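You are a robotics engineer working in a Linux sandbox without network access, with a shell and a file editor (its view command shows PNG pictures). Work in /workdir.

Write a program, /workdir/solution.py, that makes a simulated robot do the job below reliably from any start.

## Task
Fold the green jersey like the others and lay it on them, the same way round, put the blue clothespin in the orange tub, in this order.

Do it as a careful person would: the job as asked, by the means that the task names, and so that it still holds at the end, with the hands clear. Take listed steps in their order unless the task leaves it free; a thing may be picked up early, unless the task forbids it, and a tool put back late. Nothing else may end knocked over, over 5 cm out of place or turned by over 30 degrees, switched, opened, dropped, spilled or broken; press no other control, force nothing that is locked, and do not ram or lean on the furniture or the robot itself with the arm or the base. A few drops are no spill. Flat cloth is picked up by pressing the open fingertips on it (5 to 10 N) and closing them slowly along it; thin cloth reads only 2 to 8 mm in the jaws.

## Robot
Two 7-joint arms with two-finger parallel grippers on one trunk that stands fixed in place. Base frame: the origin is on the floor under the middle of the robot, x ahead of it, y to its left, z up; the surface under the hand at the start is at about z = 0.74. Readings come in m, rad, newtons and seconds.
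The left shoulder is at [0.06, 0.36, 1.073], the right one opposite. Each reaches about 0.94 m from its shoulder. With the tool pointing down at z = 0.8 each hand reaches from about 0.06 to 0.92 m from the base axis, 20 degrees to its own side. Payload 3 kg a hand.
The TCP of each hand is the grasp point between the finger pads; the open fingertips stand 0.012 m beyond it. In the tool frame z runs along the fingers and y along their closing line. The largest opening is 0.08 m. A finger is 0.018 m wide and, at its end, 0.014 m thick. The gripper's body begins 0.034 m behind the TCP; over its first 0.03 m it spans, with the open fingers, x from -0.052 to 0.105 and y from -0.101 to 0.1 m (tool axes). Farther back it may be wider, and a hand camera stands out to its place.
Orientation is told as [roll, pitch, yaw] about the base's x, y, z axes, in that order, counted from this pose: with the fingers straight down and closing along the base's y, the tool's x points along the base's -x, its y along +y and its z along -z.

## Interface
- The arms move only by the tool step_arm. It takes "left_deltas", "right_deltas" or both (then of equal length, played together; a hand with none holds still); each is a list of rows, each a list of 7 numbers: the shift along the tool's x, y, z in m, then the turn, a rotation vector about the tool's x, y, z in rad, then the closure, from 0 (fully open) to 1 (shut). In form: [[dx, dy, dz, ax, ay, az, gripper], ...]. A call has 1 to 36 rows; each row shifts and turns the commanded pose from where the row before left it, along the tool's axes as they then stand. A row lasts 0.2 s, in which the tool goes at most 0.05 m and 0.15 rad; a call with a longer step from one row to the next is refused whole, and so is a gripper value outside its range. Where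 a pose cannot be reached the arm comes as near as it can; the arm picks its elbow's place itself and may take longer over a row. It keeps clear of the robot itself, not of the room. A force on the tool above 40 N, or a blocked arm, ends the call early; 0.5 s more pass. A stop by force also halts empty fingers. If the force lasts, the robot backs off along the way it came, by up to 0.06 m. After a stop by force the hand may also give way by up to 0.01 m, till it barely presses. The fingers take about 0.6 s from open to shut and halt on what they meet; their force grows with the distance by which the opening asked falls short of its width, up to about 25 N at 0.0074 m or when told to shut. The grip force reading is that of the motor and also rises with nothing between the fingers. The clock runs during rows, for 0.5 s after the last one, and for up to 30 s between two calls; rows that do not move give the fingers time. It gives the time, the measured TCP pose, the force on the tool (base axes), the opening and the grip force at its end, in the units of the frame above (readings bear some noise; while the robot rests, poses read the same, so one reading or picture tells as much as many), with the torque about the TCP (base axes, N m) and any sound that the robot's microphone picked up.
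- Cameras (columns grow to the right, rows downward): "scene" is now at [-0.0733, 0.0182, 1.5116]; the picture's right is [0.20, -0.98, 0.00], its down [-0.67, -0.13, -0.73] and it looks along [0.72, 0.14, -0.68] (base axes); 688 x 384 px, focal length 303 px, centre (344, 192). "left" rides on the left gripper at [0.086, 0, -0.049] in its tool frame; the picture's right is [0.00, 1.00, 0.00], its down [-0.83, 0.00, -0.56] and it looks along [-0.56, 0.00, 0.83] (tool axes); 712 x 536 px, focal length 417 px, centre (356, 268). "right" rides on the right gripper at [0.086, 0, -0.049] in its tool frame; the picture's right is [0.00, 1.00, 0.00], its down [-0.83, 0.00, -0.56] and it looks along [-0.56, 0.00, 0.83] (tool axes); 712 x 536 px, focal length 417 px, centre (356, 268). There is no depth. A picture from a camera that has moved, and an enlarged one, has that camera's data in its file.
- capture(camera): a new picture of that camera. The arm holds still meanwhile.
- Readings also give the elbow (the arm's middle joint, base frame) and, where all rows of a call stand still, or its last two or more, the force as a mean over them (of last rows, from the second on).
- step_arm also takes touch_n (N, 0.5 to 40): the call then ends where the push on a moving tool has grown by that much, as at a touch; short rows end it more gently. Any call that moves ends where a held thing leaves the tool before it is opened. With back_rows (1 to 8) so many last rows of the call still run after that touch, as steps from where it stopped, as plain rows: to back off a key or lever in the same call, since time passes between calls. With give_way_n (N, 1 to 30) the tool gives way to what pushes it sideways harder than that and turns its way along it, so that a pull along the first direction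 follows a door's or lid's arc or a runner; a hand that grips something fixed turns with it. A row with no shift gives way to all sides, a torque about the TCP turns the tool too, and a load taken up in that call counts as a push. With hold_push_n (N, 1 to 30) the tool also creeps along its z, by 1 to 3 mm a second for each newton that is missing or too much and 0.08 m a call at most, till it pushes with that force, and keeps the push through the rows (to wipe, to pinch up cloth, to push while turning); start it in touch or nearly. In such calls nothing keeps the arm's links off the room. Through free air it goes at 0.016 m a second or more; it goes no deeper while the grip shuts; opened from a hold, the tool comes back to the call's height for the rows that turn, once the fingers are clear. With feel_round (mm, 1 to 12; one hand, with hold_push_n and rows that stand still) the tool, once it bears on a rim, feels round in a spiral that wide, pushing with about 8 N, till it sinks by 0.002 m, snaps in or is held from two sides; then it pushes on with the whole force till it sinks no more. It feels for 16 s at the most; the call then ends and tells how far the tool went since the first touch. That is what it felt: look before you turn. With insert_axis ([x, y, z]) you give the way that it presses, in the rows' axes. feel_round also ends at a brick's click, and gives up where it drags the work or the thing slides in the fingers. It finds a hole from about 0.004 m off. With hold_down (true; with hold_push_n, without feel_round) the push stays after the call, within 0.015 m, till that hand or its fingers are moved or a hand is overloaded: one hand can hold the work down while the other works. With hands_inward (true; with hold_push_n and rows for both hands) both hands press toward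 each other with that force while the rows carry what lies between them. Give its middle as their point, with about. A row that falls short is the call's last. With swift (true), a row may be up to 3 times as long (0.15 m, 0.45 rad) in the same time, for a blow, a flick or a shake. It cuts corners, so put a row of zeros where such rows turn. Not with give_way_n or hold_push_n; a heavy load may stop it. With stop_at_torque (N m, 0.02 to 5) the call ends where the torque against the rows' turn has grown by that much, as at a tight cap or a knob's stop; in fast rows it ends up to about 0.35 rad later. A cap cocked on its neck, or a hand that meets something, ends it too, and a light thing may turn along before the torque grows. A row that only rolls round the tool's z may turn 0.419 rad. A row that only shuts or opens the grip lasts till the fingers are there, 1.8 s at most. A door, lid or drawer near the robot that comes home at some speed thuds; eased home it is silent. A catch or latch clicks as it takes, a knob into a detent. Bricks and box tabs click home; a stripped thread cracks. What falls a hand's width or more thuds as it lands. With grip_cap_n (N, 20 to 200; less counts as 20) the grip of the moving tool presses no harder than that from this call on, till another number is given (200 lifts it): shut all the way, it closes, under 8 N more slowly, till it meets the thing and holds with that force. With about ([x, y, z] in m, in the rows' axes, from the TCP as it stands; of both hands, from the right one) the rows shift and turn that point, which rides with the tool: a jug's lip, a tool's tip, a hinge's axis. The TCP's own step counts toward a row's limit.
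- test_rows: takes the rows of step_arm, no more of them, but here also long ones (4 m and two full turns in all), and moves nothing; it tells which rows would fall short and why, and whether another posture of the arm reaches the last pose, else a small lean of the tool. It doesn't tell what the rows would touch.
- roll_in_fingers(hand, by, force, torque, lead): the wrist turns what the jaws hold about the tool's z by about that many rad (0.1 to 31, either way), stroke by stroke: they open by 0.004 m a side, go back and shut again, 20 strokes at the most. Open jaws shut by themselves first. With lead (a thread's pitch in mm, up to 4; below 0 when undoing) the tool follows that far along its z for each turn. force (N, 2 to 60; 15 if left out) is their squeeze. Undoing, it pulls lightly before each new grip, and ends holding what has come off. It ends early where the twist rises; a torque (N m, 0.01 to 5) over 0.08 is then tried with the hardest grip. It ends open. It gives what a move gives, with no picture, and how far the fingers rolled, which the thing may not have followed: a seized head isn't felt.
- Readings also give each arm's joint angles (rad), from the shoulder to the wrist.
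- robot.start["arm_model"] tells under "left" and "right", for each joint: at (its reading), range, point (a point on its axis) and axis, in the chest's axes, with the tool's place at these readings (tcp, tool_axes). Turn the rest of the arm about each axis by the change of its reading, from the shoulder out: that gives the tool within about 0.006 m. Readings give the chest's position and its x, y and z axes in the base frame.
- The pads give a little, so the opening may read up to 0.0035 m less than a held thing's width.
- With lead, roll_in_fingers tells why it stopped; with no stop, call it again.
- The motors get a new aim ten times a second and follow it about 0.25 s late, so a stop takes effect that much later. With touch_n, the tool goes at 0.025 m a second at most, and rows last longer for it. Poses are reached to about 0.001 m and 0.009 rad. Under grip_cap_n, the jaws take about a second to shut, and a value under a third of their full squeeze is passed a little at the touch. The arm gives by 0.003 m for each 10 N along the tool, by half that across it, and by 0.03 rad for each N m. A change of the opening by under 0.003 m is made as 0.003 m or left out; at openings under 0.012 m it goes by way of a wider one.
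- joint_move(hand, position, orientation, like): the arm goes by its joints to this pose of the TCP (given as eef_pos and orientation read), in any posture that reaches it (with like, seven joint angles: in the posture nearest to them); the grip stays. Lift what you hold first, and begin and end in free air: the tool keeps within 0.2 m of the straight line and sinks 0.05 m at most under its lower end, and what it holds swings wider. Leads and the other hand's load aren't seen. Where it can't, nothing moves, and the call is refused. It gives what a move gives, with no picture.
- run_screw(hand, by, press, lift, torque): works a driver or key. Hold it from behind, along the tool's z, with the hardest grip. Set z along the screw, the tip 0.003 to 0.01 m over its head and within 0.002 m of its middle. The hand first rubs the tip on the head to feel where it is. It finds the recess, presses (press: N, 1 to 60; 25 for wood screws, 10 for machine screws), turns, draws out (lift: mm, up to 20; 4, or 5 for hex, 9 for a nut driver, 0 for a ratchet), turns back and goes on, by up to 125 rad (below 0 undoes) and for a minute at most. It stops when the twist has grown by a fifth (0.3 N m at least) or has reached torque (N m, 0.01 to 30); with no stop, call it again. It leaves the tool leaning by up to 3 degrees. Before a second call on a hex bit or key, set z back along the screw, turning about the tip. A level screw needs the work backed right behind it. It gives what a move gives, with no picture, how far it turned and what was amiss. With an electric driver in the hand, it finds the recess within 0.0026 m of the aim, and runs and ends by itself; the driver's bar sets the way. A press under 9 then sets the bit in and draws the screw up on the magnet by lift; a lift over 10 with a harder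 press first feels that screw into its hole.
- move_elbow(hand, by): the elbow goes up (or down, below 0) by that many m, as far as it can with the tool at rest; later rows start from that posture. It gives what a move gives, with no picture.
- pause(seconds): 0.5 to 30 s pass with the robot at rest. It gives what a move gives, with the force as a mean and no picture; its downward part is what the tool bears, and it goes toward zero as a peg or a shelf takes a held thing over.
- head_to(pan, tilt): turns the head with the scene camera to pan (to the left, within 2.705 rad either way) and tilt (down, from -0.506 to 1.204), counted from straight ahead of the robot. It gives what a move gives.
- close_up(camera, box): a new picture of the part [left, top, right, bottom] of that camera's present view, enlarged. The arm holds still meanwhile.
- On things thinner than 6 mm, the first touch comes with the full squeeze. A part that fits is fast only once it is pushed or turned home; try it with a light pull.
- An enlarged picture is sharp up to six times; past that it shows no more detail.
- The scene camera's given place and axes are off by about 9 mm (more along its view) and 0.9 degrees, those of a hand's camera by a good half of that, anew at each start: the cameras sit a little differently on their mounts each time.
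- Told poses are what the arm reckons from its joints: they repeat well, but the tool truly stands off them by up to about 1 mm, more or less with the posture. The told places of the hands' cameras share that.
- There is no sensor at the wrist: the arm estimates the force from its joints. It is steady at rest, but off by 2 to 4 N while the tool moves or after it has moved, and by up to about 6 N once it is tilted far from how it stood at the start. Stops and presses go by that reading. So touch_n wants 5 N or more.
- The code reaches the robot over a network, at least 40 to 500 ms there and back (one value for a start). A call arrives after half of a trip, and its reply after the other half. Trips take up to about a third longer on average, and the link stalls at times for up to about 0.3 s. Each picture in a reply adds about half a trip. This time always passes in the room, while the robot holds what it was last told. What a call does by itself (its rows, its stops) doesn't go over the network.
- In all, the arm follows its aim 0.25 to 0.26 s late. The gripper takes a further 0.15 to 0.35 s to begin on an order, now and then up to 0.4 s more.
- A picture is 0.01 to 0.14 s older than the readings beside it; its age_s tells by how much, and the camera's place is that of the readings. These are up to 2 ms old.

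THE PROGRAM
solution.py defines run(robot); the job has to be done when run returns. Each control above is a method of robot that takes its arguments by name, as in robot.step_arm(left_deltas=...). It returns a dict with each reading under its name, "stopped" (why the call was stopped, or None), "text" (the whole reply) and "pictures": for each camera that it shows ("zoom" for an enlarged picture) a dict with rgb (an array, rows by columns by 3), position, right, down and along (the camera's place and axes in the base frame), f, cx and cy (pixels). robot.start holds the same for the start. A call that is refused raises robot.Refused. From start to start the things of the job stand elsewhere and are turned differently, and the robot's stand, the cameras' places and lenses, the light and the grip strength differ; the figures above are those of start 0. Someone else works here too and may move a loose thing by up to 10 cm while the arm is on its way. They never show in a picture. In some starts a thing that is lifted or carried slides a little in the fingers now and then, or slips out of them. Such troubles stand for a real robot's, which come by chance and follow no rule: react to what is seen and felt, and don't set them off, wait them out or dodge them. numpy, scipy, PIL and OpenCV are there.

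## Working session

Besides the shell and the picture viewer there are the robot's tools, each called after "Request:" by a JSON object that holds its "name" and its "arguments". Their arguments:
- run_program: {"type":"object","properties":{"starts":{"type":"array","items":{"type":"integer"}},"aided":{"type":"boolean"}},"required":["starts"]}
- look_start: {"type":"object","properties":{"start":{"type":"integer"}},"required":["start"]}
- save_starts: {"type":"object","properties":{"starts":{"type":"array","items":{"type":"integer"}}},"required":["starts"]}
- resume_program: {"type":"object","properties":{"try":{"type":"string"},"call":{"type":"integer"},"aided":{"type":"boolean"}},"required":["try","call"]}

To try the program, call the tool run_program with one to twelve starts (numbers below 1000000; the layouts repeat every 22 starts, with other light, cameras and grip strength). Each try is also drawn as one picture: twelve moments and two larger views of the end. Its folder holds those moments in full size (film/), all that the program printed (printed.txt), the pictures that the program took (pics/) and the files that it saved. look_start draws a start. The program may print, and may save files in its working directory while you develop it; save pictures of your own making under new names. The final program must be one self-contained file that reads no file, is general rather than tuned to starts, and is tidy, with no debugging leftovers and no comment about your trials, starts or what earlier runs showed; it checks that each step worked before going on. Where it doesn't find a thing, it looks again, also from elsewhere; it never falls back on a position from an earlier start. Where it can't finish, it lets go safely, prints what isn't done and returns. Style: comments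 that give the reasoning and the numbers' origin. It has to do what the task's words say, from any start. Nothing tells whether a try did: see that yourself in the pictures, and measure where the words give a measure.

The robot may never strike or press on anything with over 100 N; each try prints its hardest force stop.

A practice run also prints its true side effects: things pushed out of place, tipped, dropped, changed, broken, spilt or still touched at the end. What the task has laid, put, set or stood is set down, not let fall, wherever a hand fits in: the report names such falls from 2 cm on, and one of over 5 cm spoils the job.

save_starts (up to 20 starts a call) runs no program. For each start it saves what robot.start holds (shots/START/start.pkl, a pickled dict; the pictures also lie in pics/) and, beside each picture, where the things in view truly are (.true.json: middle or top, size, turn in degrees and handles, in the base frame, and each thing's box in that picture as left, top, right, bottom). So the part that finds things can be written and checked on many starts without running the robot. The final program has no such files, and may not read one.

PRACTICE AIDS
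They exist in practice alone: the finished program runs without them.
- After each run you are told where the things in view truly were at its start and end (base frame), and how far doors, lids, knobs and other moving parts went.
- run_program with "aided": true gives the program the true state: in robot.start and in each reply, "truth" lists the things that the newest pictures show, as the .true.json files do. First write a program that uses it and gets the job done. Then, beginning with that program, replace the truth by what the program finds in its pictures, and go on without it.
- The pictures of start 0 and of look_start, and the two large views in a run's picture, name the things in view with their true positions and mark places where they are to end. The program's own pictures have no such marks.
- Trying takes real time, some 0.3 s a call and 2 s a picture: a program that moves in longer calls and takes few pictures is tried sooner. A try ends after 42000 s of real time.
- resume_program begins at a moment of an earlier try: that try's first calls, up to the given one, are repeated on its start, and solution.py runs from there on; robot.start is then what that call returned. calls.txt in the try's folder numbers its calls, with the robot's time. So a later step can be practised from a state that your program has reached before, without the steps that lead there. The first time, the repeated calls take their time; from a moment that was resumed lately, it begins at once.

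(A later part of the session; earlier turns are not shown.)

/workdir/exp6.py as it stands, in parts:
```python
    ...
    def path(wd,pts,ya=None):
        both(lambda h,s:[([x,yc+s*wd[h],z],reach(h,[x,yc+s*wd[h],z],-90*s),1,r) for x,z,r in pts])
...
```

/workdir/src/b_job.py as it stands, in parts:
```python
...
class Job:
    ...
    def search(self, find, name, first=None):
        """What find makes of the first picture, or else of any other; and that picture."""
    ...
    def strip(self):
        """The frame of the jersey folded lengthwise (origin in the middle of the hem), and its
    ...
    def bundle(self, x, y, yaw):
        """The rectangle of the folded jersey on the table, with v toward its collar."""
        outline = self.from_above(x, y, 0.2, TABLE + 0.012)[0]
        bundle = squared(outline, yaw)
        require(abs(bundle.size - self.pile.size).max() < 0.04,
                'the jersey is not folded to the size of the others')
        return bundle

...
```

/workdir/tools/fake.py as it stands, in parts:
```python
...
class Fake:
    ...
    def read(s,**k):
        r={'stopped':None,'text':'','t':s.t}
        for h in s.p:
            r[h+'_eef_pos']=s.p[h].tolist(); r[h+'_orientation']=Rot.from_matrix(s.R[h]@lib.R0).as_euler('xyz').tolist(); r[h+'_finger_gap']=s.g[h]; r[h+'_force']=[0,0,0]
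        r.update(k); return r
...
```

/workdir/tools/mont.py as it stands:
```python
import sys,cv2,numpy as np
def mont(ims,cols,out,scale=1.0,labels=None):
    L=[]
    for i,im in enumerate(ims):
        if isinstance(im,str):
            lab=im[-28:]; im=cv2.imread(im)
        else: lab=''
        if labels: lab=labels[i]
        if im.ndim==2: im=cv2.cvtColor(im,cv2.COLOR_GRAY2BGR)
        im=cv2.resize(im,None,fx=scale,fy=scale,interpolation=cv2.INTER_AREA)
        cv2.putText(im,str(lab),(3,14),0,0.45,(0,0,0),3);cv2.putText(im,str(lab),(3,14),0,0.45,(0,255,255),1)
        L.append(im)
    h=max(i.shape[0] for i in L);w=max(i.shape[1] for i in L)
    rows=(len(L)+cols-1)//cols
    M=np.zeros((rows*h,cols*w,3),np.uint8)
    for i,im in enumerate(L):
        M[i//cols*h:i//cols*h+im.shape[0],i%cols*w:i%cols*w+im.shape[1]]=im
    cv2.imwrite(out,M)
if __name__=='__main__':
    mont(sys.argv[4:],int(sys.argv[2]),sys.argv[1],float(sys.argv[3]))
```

```bash
cd /workdir; python3 - <<'E'
import sys,glob; sys.path.insert(0,'tools')
from mont import mont
import cv2
ims=[];labs=[]
for s in (74,75,66):
    d=f'runs/014_start{s}/pics/'
    z=sorted(glob.glob(d+'*_zoom.png'))
    z=[p for p in z if int(p.split('/')[-1][:3])>100][:5]
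    for p in z:
        n=int(p.split('/')[-1][:3])
        ims.append(cv2.resize(cv2.imread(p),(400,233))); labs.append(f'{s} {n}')
    for p in z:
        n=int(p.split('/')[-1][:3])
        im=cv2.imread(d+f'{n+1:03d}_left.png'); ims.append(cv2.resize(im[:415],(400,233))); labs.append(f'{s} {n+1}')
mont(ims,5,'view/a.png',1.0,labs)
E
grep -n "" runs/014_start83/log.txt | sed -n '85,110p' | cut -c1-330
```

```text
85:#59 flat_jersey/from_above   real 16 t 123.3 | l n6 [0.6896, 0.31, 1.0494] F[0.3, -0.1, 0.6] gap 0.0794 q[0.1, 0.3, -0.1, 1.8, 0.0, 1.1, -1.5] | r n6 [0.691, -0.171, 1.0495] F[-1.1, 2.4, 1.0] gap 0.0799 q[0.5, 0.4, -0.2, 1.6, 0.1, 1.1, -1.3]
86:#60 flat_jersey/from_above capture left real 2 t None
87:#61 flat_jersey/from_above capture right real 2 t None
88:   J {'own_corners': [[0.548, -0.136, 0.743], [0.822, -0.149, 0.742], [0.784, 0.231, 0.749], [0.48, 0.203, 0.679]], 'neck': [0.701, 0.31, 0.742], 'top_z': 0.775, 'lies_open': 0.82}
89:   match (F(0.666,-0.147 88.9), np.float64(0.7949790794979079))
90:#62 turn_over/pinch   real 252 t 133.8 | l n13 [0.5533, 0.2576, 0.7546] F[1.6, 0.5, 7.2] gap 0.0043 q[0.2, 0.5, -0.0, 2.3, 0.0, 0.3, -1.4] | r n13 [0.548, -0.1107, 0.7551] F[0.3, 2.6, 11.0] gap 0.0046 q[0.6, 0.6, -0.1, 2.2, 0.2, 0.4, -1.2]
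91:#63 flat_jersey/turn_over   real 149 t 137.2 | l n12 [0.4689, 0.2281, 1.1611] F[-0.1, 0.7, -1.4] gap 0.0043 q[0.3, -0.4, 0.0, 2.3, 0.0, 1.3, -1.3] | r n12 [0.4708, -0.1403, 1.161] F[-1.3, -0.8, -1.7] gap 0.0043 q[0.7, -0.3, -0.2, 2.2, -0.1, 1.3, -1.0]
92:#64 turn_over/lay_away   real 261 t 142.4 | l n18 [0.8461, 0.2247, 0.7688] F[-0.3, 1.4, 0.5] gap 0.0043 q[0.2, 1.2, 0.0, 1.0, -0.0, 0.9, -1.4] | r n18 [0.8459, -0.1432, 0.7684] F[0.6, 1.3, -1.1] gap 0.0043 q[0.4, 1.2, -0.2, 1.0, 0.2, 0.8, -1.4]
93:#65 lay_away/release   real 79 t 144.2 | l n3 [0.8449, 0.2254, 0.8279] F[-0.6, 0.1, -0.1] gap 0.0302 q[0.2, 1.1, 0.0, 1.1, -0.0, 0.9, -1.4] | r n3 [0.8455, -0.1433, 0.8283] F[1.8, 1.2, 0.8] gap 0.0302 q[0.4, 1.1, -0.2, 1.0, 0.2, 0.8, -1.4]
94:#66 flat_jersey/from_above   real 8 t 147.0 | l n6 [0.6908, 0.3108, 1.0503] F[-0.8, -0.5, 0.1] gap 0.0799 q[0.1, 0.3, 0.0, 1.8, 0.0, 1.1, -1.5] | r n6 [0.6896, -0.1694, 1.0488] F[0.3, 0.2, 0.5] gap 0.0799 q[0.5, 0.4, -0.3, 1.7, 0.1, 1.1, -1.3]
95:#67 flat_jersey/from_above capture left real 2 t None
96:#68 flat_jersey/from_above capture right real 3 t None
97:   J {'own_corners': [[0.856, -0.169, 0.756], [0.595, -0.175, 0.744], [0.483, 0.17, 0.697], [0.74, 0.204, 0.751]], 'neck': [0.72, 0.281, 0.742], 'top_z': 0.77, 'lies_open': 0.78}
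98:   match (F(0.681,-0.176 94.5), np.float64(0.727580372250423))
99:#69 turn_over/pinch   real 531 t 163.9 | l n16 [0.5171, 0.2045, 0.7543] F[0.9, 8.4, 12.4] gap 0.0019 q[-0.4, 0.6, 0.6, 2.3, -0.9, 0.4, -0.5] | r n16 [0.527, 0.1018, 0.7552] F[2.1, -4.8, 12.2] gap 0.0043 q[0.9, 0.8, -0.1, 1.7, 0.1, 0.6, -1.0]
100:#70 pinch/release   real 79 t 165.8 | l n3 [0.5168, 0.204, 0.8133] F[-1.9, 0.2, -1.9] gap 0.03 q[-0.5, 0.5, 0.8, 2.4, -0.7, 0.5, -0.6]
101:#71 turn_over/pinch   real 51 t 167.3 | l n8 [0.5182, 0.1967, 0.7901] F[-0.5, 1.2, 5.4] gap 0.0481 q[-0.5, 0.5, 0.7, 2.4, -0.8, 0.5, -0.6] !! stopped in row 4 (left hand): the force on the tool passed its limit at 40 N (the readings are from after the stop) (hand on the other arm); the commanded pose is now the measured one 
102:SETBACK a move was stopped: stopped in row 4 (left hand): the force on the tool passed its limit at 40 N (the readings are from after the stop) (hand on the other arm); the commanded pose is now the measured one
103:#72 _fold/let_go   real 44 t 168.5 | r n2 [0.558, 0.1021, 0.7605] F[-7.4, -1.1, -12.0] gap 0.0043 q[0.9, 0.8, -0.1, 1.6, 0.1, 0.7, -1.0] !! None ['stops so far: 1, the hardest at 40 N']
104:#73 _fold/let_go   real 39 t 169.6 | r n1 [0.5613, 0.1033, 0.7586] F[-4.7, -1.2, -7.6] gap 0.0043 q[0.9, 0.9, -0.1, 1.6, 0.1, 0.7, -1.0] !! None ['stops so far: 1, the hardest at 40 N']
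105:#74 let_go/release   real 50 t 171.0 | l n3 [0.5181, 0.1965, 0.8484] F[-0.1, 0.4, -0.6] gap 0.0451 q[-0.6, 0.4, 0.9, 2.4, -0.6, 0.5, -0.7] !! None ['stops so far: 1, the hardest at 40 N']
106:#75 let_go/release   real 68 t 173.9 | r n3 [0.5689, 0.107, 0.8341] F[-0.1, 0.1, 0.3] gap 0.0448 q[0.8, 0.7, -0.0, 1.6, 0.0, 0.8, -0.9] !! None ['stops so far: 1, the hardest at 40 N']
107:#76 _fold/rest   real 10 t 177.9 | l n14 [0.552, 0.4, 1.17] F[-1.7, -1.3, -2.0] gap 0.0799 q[-2.0, 0.5, 2.1, 2.0, -0.4, 1.4, 0.2] | r n14 [0.5507, -0.4008, 1.1706] F[-0.3, 1.6, -0.1] gap 0.0799 q[0.4, -0.2, -0.4, 2.1, -0.1, 1.3, -0.0] !! None ['stops so far: 1, the hardest at 40 N']
108:#77 inspect/look   real 6 t 180.4 | l n8 [0.5766, 0.4359, 0.9407] F[-0.6, 1.1, 1.5] gap 0.0799 q[-2.1, -0.3, 2.0, 2.3, 0.4, 0.8, 0.7] !! None ['stops so far: 1, the hardest at 40 N']
109:#78 inspect/look capture left real 2 t None
110:   find_thing F(0.604,0.489 64.5 0.098x0.118)
```

View /workdir/view/a.png

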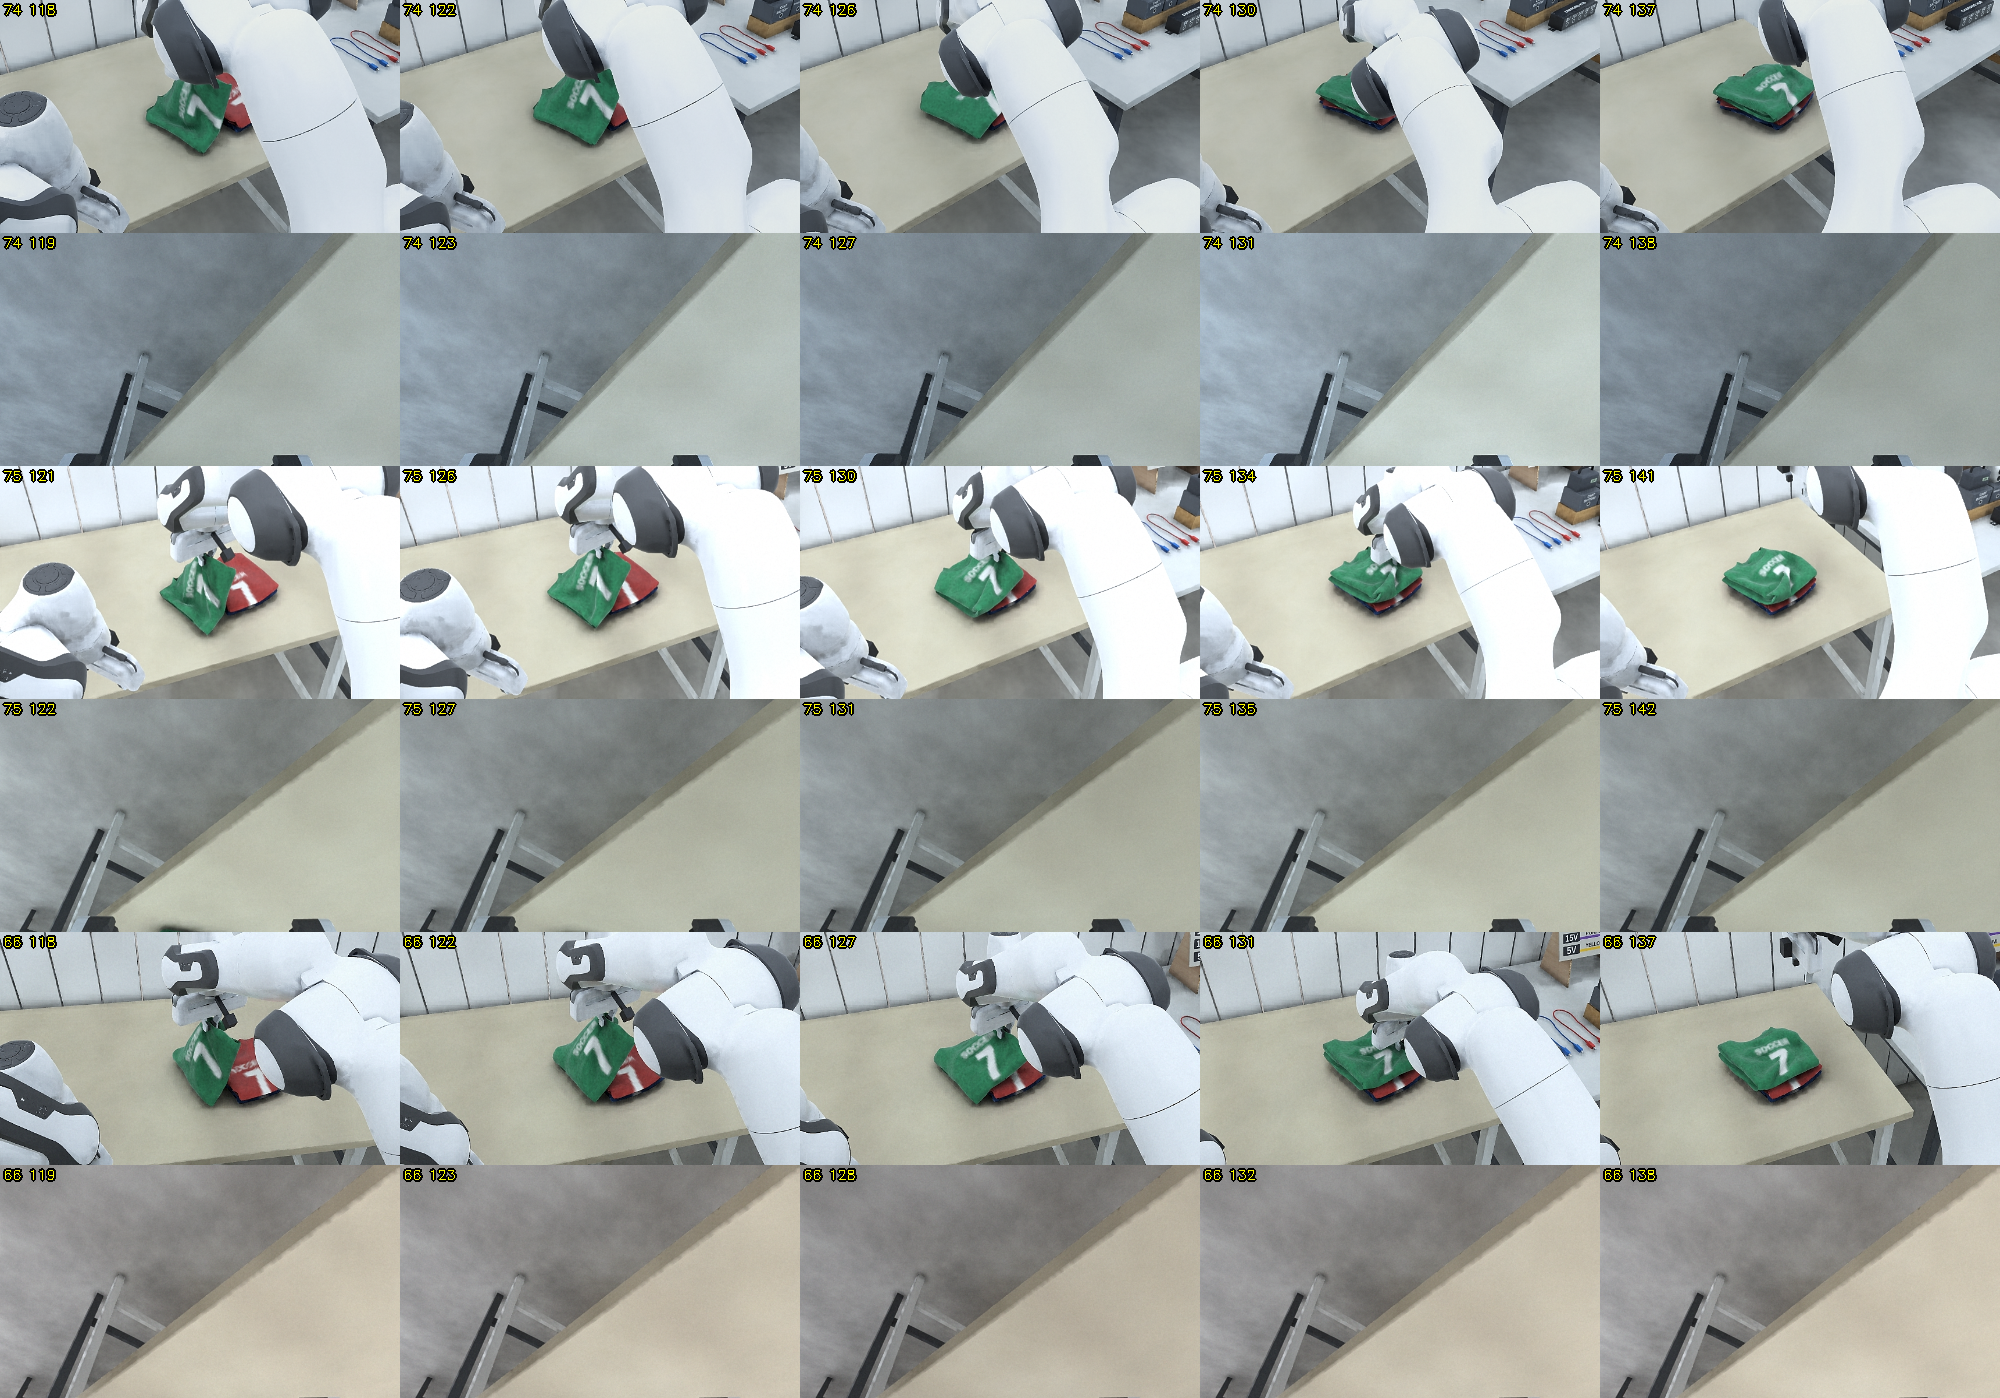

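```bash
cd /workdir; python3 - <<'E'
import sys,glob; sys.path.insert(0,'tools')
from mont import mont
import cv2
ims=[];labs=[]
for s in (74,75,66):
    d=f'runs/014_start{s}/pics/'
    z=sorted(glob.glob(d+'*_zoom.png'))
    z=[p for p in z if int(p.split('/')[-1][:3])>100][:5]
    p=z[-1]; n=int(p.split('/')[-1][:3])
    im=cv2.imread(p); h,w=im.shape[:2]
    ims.append(cv2.resize(im[int(h*.15):int(h*.8),int(w*.15):int(w*.65)],(660,500))); labs.append(f'{s} {n}')
    r=[q for q in sorted(glob.glob(d+'*_right.png')) if int(q.split('/')[-1][:3])<n][-1]
    ims.append(cv2.resize(cv2.imread(r),(660,500))); labs.append(r[-13:])
    ims.append(cv2.resize(cv2.imread(glob.glob(f'runs/014_start{s}/top*bundle.png')[0]),(577,500))); labs.append('bundle')
mont(ims,3,'view/a.png',1.0,labs)
E
for s in 74 75 66; do grep -h "   J\|^LAID\|^PILE\|squared" runs/014_start$s/log.txt | tail -6 | cut -c1-300; done; ls runs/014_start74/film; cat shots/0/pics/000_scene.true.json | head -c 2500
```

```text
   squared F(0.621,0.015 -90.1 0.206x0.238)
   squared F(0.746,-0.636 19.3 0.202x0.228)
   J {'own_corners': [[0.849, -0.579, 0.792], [0.822, -0.613, 0.783], [0.794, -0.662, 0.807], [0.787, -0.646, 0.82]], 'neck': [0.846, -0.635, 0.79], 'top_z': 0.825, 'lies_open': 0.25}
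   squared F(0.746,-0.632 11.4 0.213x0.224)
LAID [-0.004, 0.002] -7.833 [0.213, 0.224] [0.202, 0.228]
PILE [('red ', [0.748, -0.637, 0.771], -70.0), ('blue', [0.761, -0.635, 0.75], -73.0)]
   squared F(0.627,0.027 -93.4 0.198x0.235)
   squared F(0.769,-0.424 16.1 0.200x0.225)
   J {'own_corners': [[0.839, -0.356, 0.79], [0.797, -0.4, 0.783], [0.806, -0.397, 0.797], [0.814, -0.432, 0.819]], 'neck': [0.872, -0.404, 0.795], 'top_z': 0.828, 'lies_open': 0.25}
   squared F(0.766,-0.421 21.0 0.201x0.216)
LAID [-0.004, -0.002] 4.955 [0.201, 0.216] [0.2, 0.225]
PILE [('red ', [0.767, -0.419, 0.771], -74.0), ('blue', [0.78, -0.417, 0.75], -76.0)]
   squared F(0.648,0.089 -86.6 0.205x0.225)
   squared F(0.794,-0.261 20.8 0.203x0.229)
   J {'own_corners': [[0.886, -0.159, 0.782], [0.887, -0.25, 0.795], [0.826, -0.231, 0.789], [0.864, -0.234, 0.805]], 'neck': [0.908, -0.252, 0.784], 'top_z': 0.825, 'lies_open': 0.27}
   squared F(0.811,-0.247 15.5 0.229x0.227)
LAID [-0.007, 0.021] -5.296 [0.229, 0.227] [0.203, 0.229]
PILE [('red ', [0.787, -0.265, 0.771], -69.0), ('blue', [0.8, -0.264, 0.75], -72.0)]
00_0s.png
01_18s.png
02_36s.png
03_50s.png
04_70s.png
05_80s.png
06_107s.png
07_143s.png
08_176s.png
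09_202s.png
10_238s.png
11_267s.png
{"time_s": 0.0, "things": [{"name": "green soccer jersey", "centre": [0.737, 0.064, 0.766], "corners": [[0.674, 0.199, 0.748], [0.632, -0.01, 0.746], [0.789, -0.059, 0.769], [0.833, 0.136, 0.743]], "top_z": 0.82, "own_corners": [[0.693, 0.024, 0.746], [0.702, 0.076, 0.742], [0.757, 0.036, 0.741], [0.686, 0.201, 0.747]], "lies_open": 0.2, "neck": [0.761, 0.114, 0.742], "box": [335, 169, 411, 218]}, {"name": "blue clothespin", "centre": [0.827, 0.355, 0.748], "size": [0.076, 0.018, 0.016], "yaw": -49.0, "tilt": 0, "foot_top_z": [0.74, 0.755], "box": [295, 164, 314, 175]}, {"name": "pin tub", "top": [0.6, 0.336, 0.744], "size": [0.111, 0.086], "yaw": -81.0}, {"name": "orange tub", "centre": [0.6, 0.336, 0.76], "size": [0.125, 0.1, 0.04], "yaw": -81.0, "tilt": 0, "foot_top_z": [0.74, 0.78], "box": [269, 193, 310, 221]}, {"name": "yellow clothespin", "centre": [0.623, 0.339, 0.752], "size": [0.076, 0.018, 0.016], "yaw": -85.0, "tilt": 0, "foot_top_z": [0.744, 0.759], "box": [281, 201, 303, 208]}, {"name": "folded red soccer jersey", "centre": [0.786, -0.261, 0.771], "size": [0.215, 0.244, 0.021], "yaw": -69.0, "tilt": 0, "foot_top_z": [0.761, 0.781], "box": [432, 171, 511, 219]}, {"name": "folded blue soccer jersey", "centre": [0.799, -0.26, 0.75], "size": [0.215, 0.244, 0.021], "yaw": -72.0, "tilt": 0, "foot_top_z": [0.738, 0.762], "box": [432, 183, 508, 221]}]}
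```

View /workdir/view/a.png

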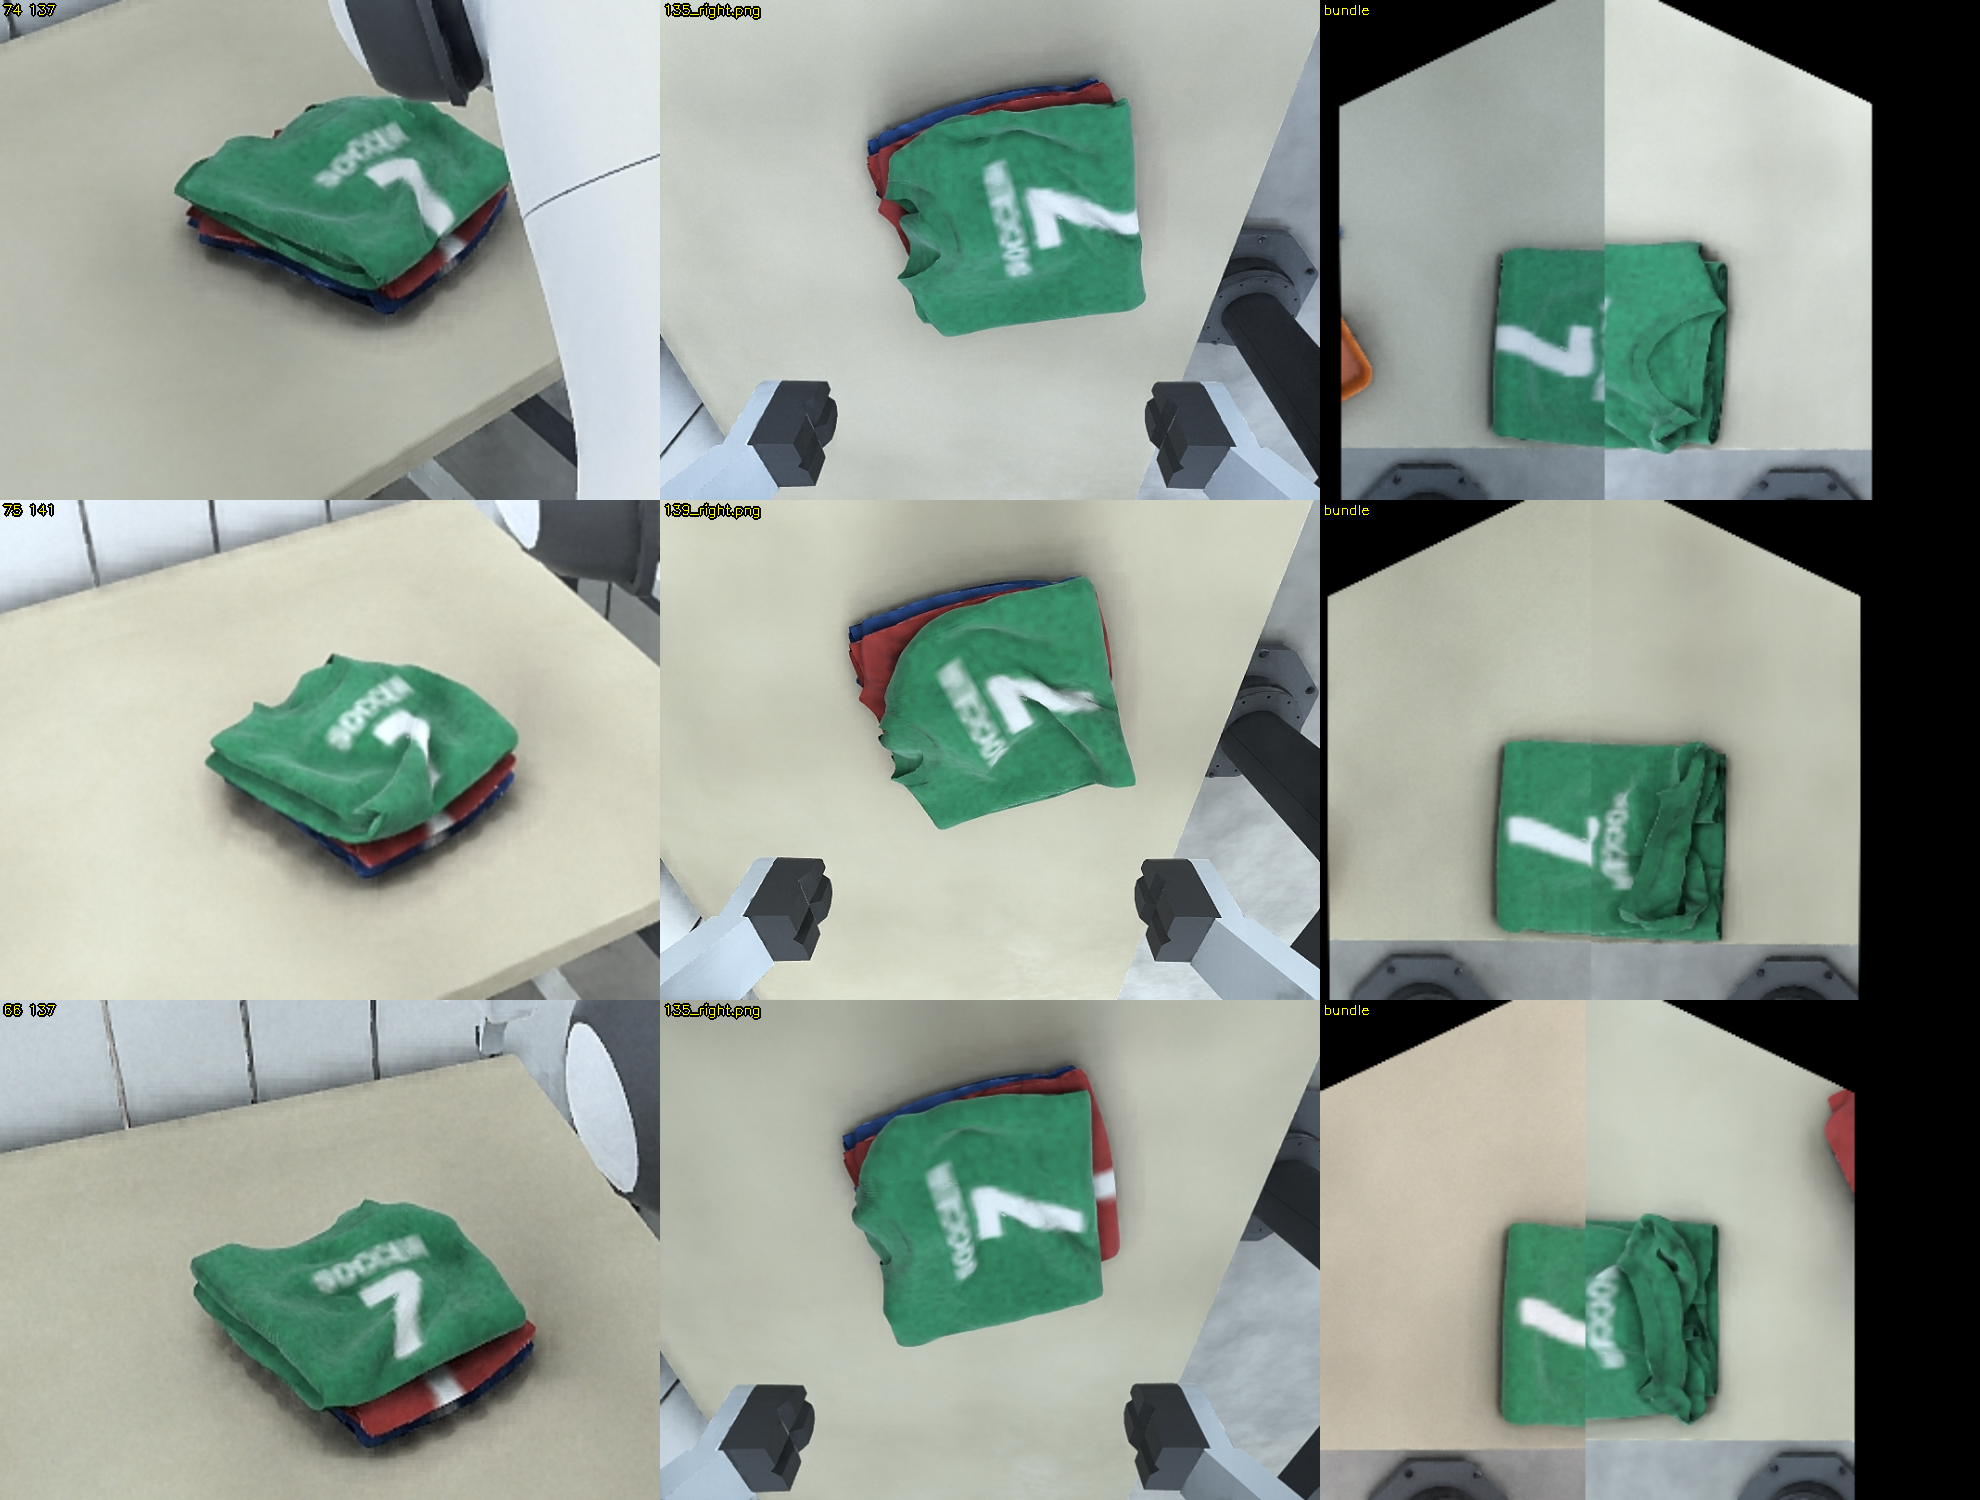

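```bash
cd /workdir; for s in 74 69 70 82 72 271 85 75 66 84 68; do echo "== $s"; grep -h "take_shoulders/pinch\|^   strip\|hem_under" runs/014_start$s/log.txt | sed 's/q\[[^]]*\]//g; s/F\[[^]]*\]//g; s/real.*t [0-9.]* |//' | cut -c1-150; grep -A8 "fold_in_half/release" runs/014_start$s/log.txt | grep "   J" | cut -c1-200; done; nproc; which gcc cc g++ clang; python3 -c "import numba" 
```

```text
== 74
   strip (F(0.616,-0.274 88.5), [[-0.097, 0.094], [-0.098, 0.102], [-0.101, 0.107]], np.float64(0.484))
#77 take_shoulders/pinch    l n12 [0.7165, 0.169, 0.756]  gap 0.0042  | r n12 [0.5452, 0.1796, 0.7599]  gap 0.0039 
#79 fold_in_half/hem_under_hands capture right real 3 t None
   hem_under_hands 0.175
   J {'own_corners': [[0.645, -0.094, 0.756], [0.596, -0.086, 0.754], [0.587, -0.017, 0.75], [0.593, -0.014, 0.766]], 'neck': [0.605, -0.084, 0.755], 'top_z': 0.786, 'lies_open': 0.27}
== 69
   strip (F(0.628,-0.246 90.3), [[-0.098, 0.098], [-0.095, 0.095], [-0.092, 0.096]], np.float64(0.488))
#77 take_shoulders/pinch    l n12 [0.7048, 0.2044, 0.756]  gap 0.0033  | r n12 [0.5517, 0.2211, 0.7588]  gap 0.0008 
#79 take_shoulders/pinch    r n8 [0.5539, 0.2161, 0.7584]  gap 0.0046 
#81 fold_in_half/hem_under_hands capture right real 4 t None
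   hem_under_hands 0.164
   J {'own_corners': [[0.643, -0.086, 0.75], [0.57, -0.089, 0.756], [0.571, 0.012, 0.75], [0.573, -0.001, 0.758]], 'neck': [0.613, -0.084, 0.749], 'top_z': 0.783, 'lies_open': 0.27}
== 70
   strip (F(0.615,-0.224 88.8), [[-0.102, 0.107], [-0.104, 0.104], [-0.1, 0.102]], np.float64(0.477))
#77 take_shoulders/pinch    l n12 [0.7095, 0.218, 0.7563]  gap 0.0041  | r n12 [0.5431, 0.2209, 0.7588]  gap 0.0048 
#79 fold_in_half/hem_under_hands capture right real 3 t None
   hem_under_hands 0.114
   J {'own_corners': [[0.672, -0.108, 0.751], [0.592, -0.114, 0.757], [0.569, 0.013, 0.749], [0.7, -0.008, 0.749]], 'neck': [0.619, -0.099, 0.746], 'top_z': 0.781, 'lies_open': 0.28}
== 82
   strip (F(0.629,-0.248 89.7), [[-0.099, 0.101], [-0.097, 0.099], [-0.094, 0.101]], np.float64(0.492))
#77 take_shoulders/pinch    l n12 [0.7134, 0.2063, 0.7568]  gap 0.0086  | r n12 [0.5587, 0.2159, 0.7594]  gap 0.0049 
#79 fold_in_half/hem_under_hands capture right real 8 t None
   hem_under_hands 0.16
   J {'own_corners': [[0.661, -0.084, 0.756], [0.604, -0.087, 0.753], [0.564, 0.018, 0.754], [0.588, 0.014, 0.762]], 'neck': [0.621, -0.078, 0.752], 'top_z': 0.784, 'lies_open': 0.26}
== 72
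   strip (F(0.628,-0.280 89.4), [[-0.096, 0.096], [-0.102, 0.104], [-0.096, 0.104]], np.float64(0.478))
#92 take_shoulders/pinch    l n12 [0.7188, 0.1548, 0.7563]  gap 0.0062  | r n12 [0.5541, 0.1683, 0.7586]  gap 0.0028 
#94 fold_in_half/hem_under_hands capture right real 3 t None
   hem_under_hands 0.178
   J {'own_corners': [[0.662, -0.109, 0.749], [0.613, -0.1, 0.759], [0.554, -0.002, 0.756], [0.592, 0.002, 0.76]], 'neck': [0.625, -0.09, 0.76], 'top_z': 0.775, 'lies_open': 0.27}
== 271
   strip (F(0.613,-0.252 86.3), [[-0.095, 0.106], [-0.104, 0.094], [-0.098, 0.093]], np.float64(0.488))
#87 take_shoulders/pinch    l n12 [0.7174, 0.1943, 0.7566]  gap 0.0068  | r n12 [0.5644, 0.2103, 0.7586]  gap 0.0037 
#89 fold_in_half/hem_under_hands capture right real 6 t None
   hem_under_hands 0.149
   J {'own_corners': [[0.668, -0.095, 0.75], [0.605, -0.101, 0.752], [0.558, 0.038, 0.752], [0.583, -0.002, 0.762]], 'neck': [0.597, -0.091, 0.755], 'top_z': 0.781, 'lies_open': 0.28}
== 85
   strip (F(0.625,-0.228 89.7), [[-0.099, 0.089], [-0.111, 0.095], [-0.108, 0.124]], np.float64(0.49))
#86 take_shoulders/pinch    l n12 [0.7336, 0.2108, 0.7568]  gap 0.002  | r n12 [0.5396, 0.2251, 0.7588]  gap 0.0038 
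#88 take_shoulders/pinch    l n8 [0.7303, 0.207, 0.7569]  gap 0.0067 
#90 fold_in_half/hem_under_hands capture right real 6 t None
   hem_under_hands 0.138
   J {'own_corners': [[0.66, -0.089, 0.75], [0.621, -0.071, 0.75], [0.616, -0.012, 0.756], [0.623, 0.0, 0.76]], 'neck': [0.647, -0.098, 0.746], 'top_z': 0.777, 'lies_open': 0.28}
== 75
   strip (F(0.629,-0.248 89.1), [[-0.095, 0.103], [-0.095, 0.095], [-0.096, 0.097]], np.float64(0.491))
#77 take_shoulders/pinch    l n12 [0.7169, 0.2052, 0.7571]  gap 0.0065  | r n12 [0.5637, 0.2246, 0.7587]  gap 0.0014 
#79 take_shoulders/pinch    r n8 [0.5645, 0.22, 0.7585]  gap 0.0038 
#81 fold_in_half/hem_under_hands capture right real 7 t None
   hem_under_hands 0.172
   J {'own_corners': [[0.645, -0.075, 0.757], [0.584, -0.08, 0.754], [0.611, -0.029, 0.745], [0.581, -0.014, 0.754]], 'neck': [0.618, -0.023, 0.783], 'top_z': 0.798, 'lies_open': 0.25}
== 66
   strip (F(0.636,-0.142 90.0), [[-0.094, 0.088], [-0.096, 0.104], [-0.1, 0.106]], np.float64(0.49))
#75 take_shoulders/pinch    l n12 [0.7233, 0.3105, 0.756]  gap 0.002  | r n12 [0.5557, 0.3127, 0.7592]  gap 0.0052 
#77 take_shoulders/pinch    l n8 [0.7219, 0.3071, 0.7556]  gap 0.0034 
#79 fold_in_half/hem_under_hands capture right real 4 t None
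   hem_under_hands 0.134
   J {'own_corners': [[0.667, -0.01, 0.753], [0.632, -0.001, 0.757], [0.647, 0.049, 0.747], [0.598, 0.047, 0.754]], 'neck': [0.636, 0.035, 0.783], 'top_z': 0.804, 'lies_open': 0.25}
== 84
   strip (F(0.619,-0.292 88.8), [[-0.098, 0.102], [-0.101, 0.106], [-0.102, 0.108]], np.float64(0.495))
#77 take_shoulders/pinch    l n12 [0.7189, 0.1501, 0.7566]  gap 0.0048  | r n12 [0.5477, 0.1728, 0.7588]  gap 0.0042 
#79 fold_in_half/hem_under_hands capture right real 3 t None
   hem_under_hands 0.189
   J {'own_corners': [[0.682, -0.107, 0.758], [0.621, -0.08, 0.753], [0.577, -0.031, 0.749], [0.615, 0.013, 0.761]], 'neck': [0.612, -0.033, 0.776], 'top_z': 0.796, 'lies_open': 0.28}
== 68
   strip (F(0.634,-0.247 92.2), [[-0.102, 0.095], [-0.094, 0.101], [-0.097, 0.106]], np.float64(0.484))
#77 take_shoulders/pinch    l n12 [0.7052, 0.2011, 0.7568]  gap 0.0029  | r n12 [0.5403, 0.1987, 0.759]  gap 0.0043 
#79 fold_in_half/hem_under_hands capture right real 4 t None
   hem_under_hands 0.154
   J {'own_corners': [[0.652, -0.096, 0.751], [0.574, -0.103, 0.759], [0.58, -0.009, 0.751], [0.579, 0.001, 0.762]], 'neck': [0.639, -0.079, 0.752], 'top_z': 0.789, 'lies_open': 0.28}
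2which: no gcc in (/usr/local/sbin:/usr/local/bin:/usr/sbin:/usr/bin:/sbin:/bin)
which: no cc in (/usr/local/sbin:/usr/local/bin:/usr/sbin:/usr/bin:/sbin:/bin)
which: no g++ in (/usr/local/sbin:/usr/local/bin:/usr/sbin:/usr/bin:/sbin:/bin)
which: no clang in (/usr/local/sbin:/usr/local/bin:/usr/sbin:/usr/bin:/sbin:/bin)
Traceback (most recent call last):
  File "<string>", line 1, in <module>
    import numba
ModuleNotFoundError: No module named 'numba'
```

```bash
cd /workdir; python3 - <<'E'
import sys,glob,re; sys.path.insert(0,'tools')
from mont import mont
import cv2
ims=[];labs=[]
for s in (74,69,75,66,84,85):
    d=f'runs/014_start{s}/'
    L=open(d+'log.txt').read()
    n=int(re.search(r'#(\d+) \S*hem_under_hands',L).group(1))
    ims.append(cv2.resize(cv2.imread(glob.glob(d+'top*near_side.png')[0]),(404,350))); labs.append(f'{s}')
    ims.append(cv2.resize(cv2.imread(glob.glob(d+'top*strip.png')[0]),(404,350))); labs.append(f'{s}')
    r=[q for q in sorted(glob.glob(d+'pics/*_right.png')) if int(q.split('/')[-1][:3])>=n]
    ims.append(cv2.resize(cv2.imread(r[0]),(465,350))); labs.append(r[0][-13:])
    ims.append(cv2.resize(cv2.imread(r[1]),(465,350))); labs.append(r[1][-13:])
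mont(ims,4,'view/a.png',0.85,labs)
E
```

```text
(no output)
```

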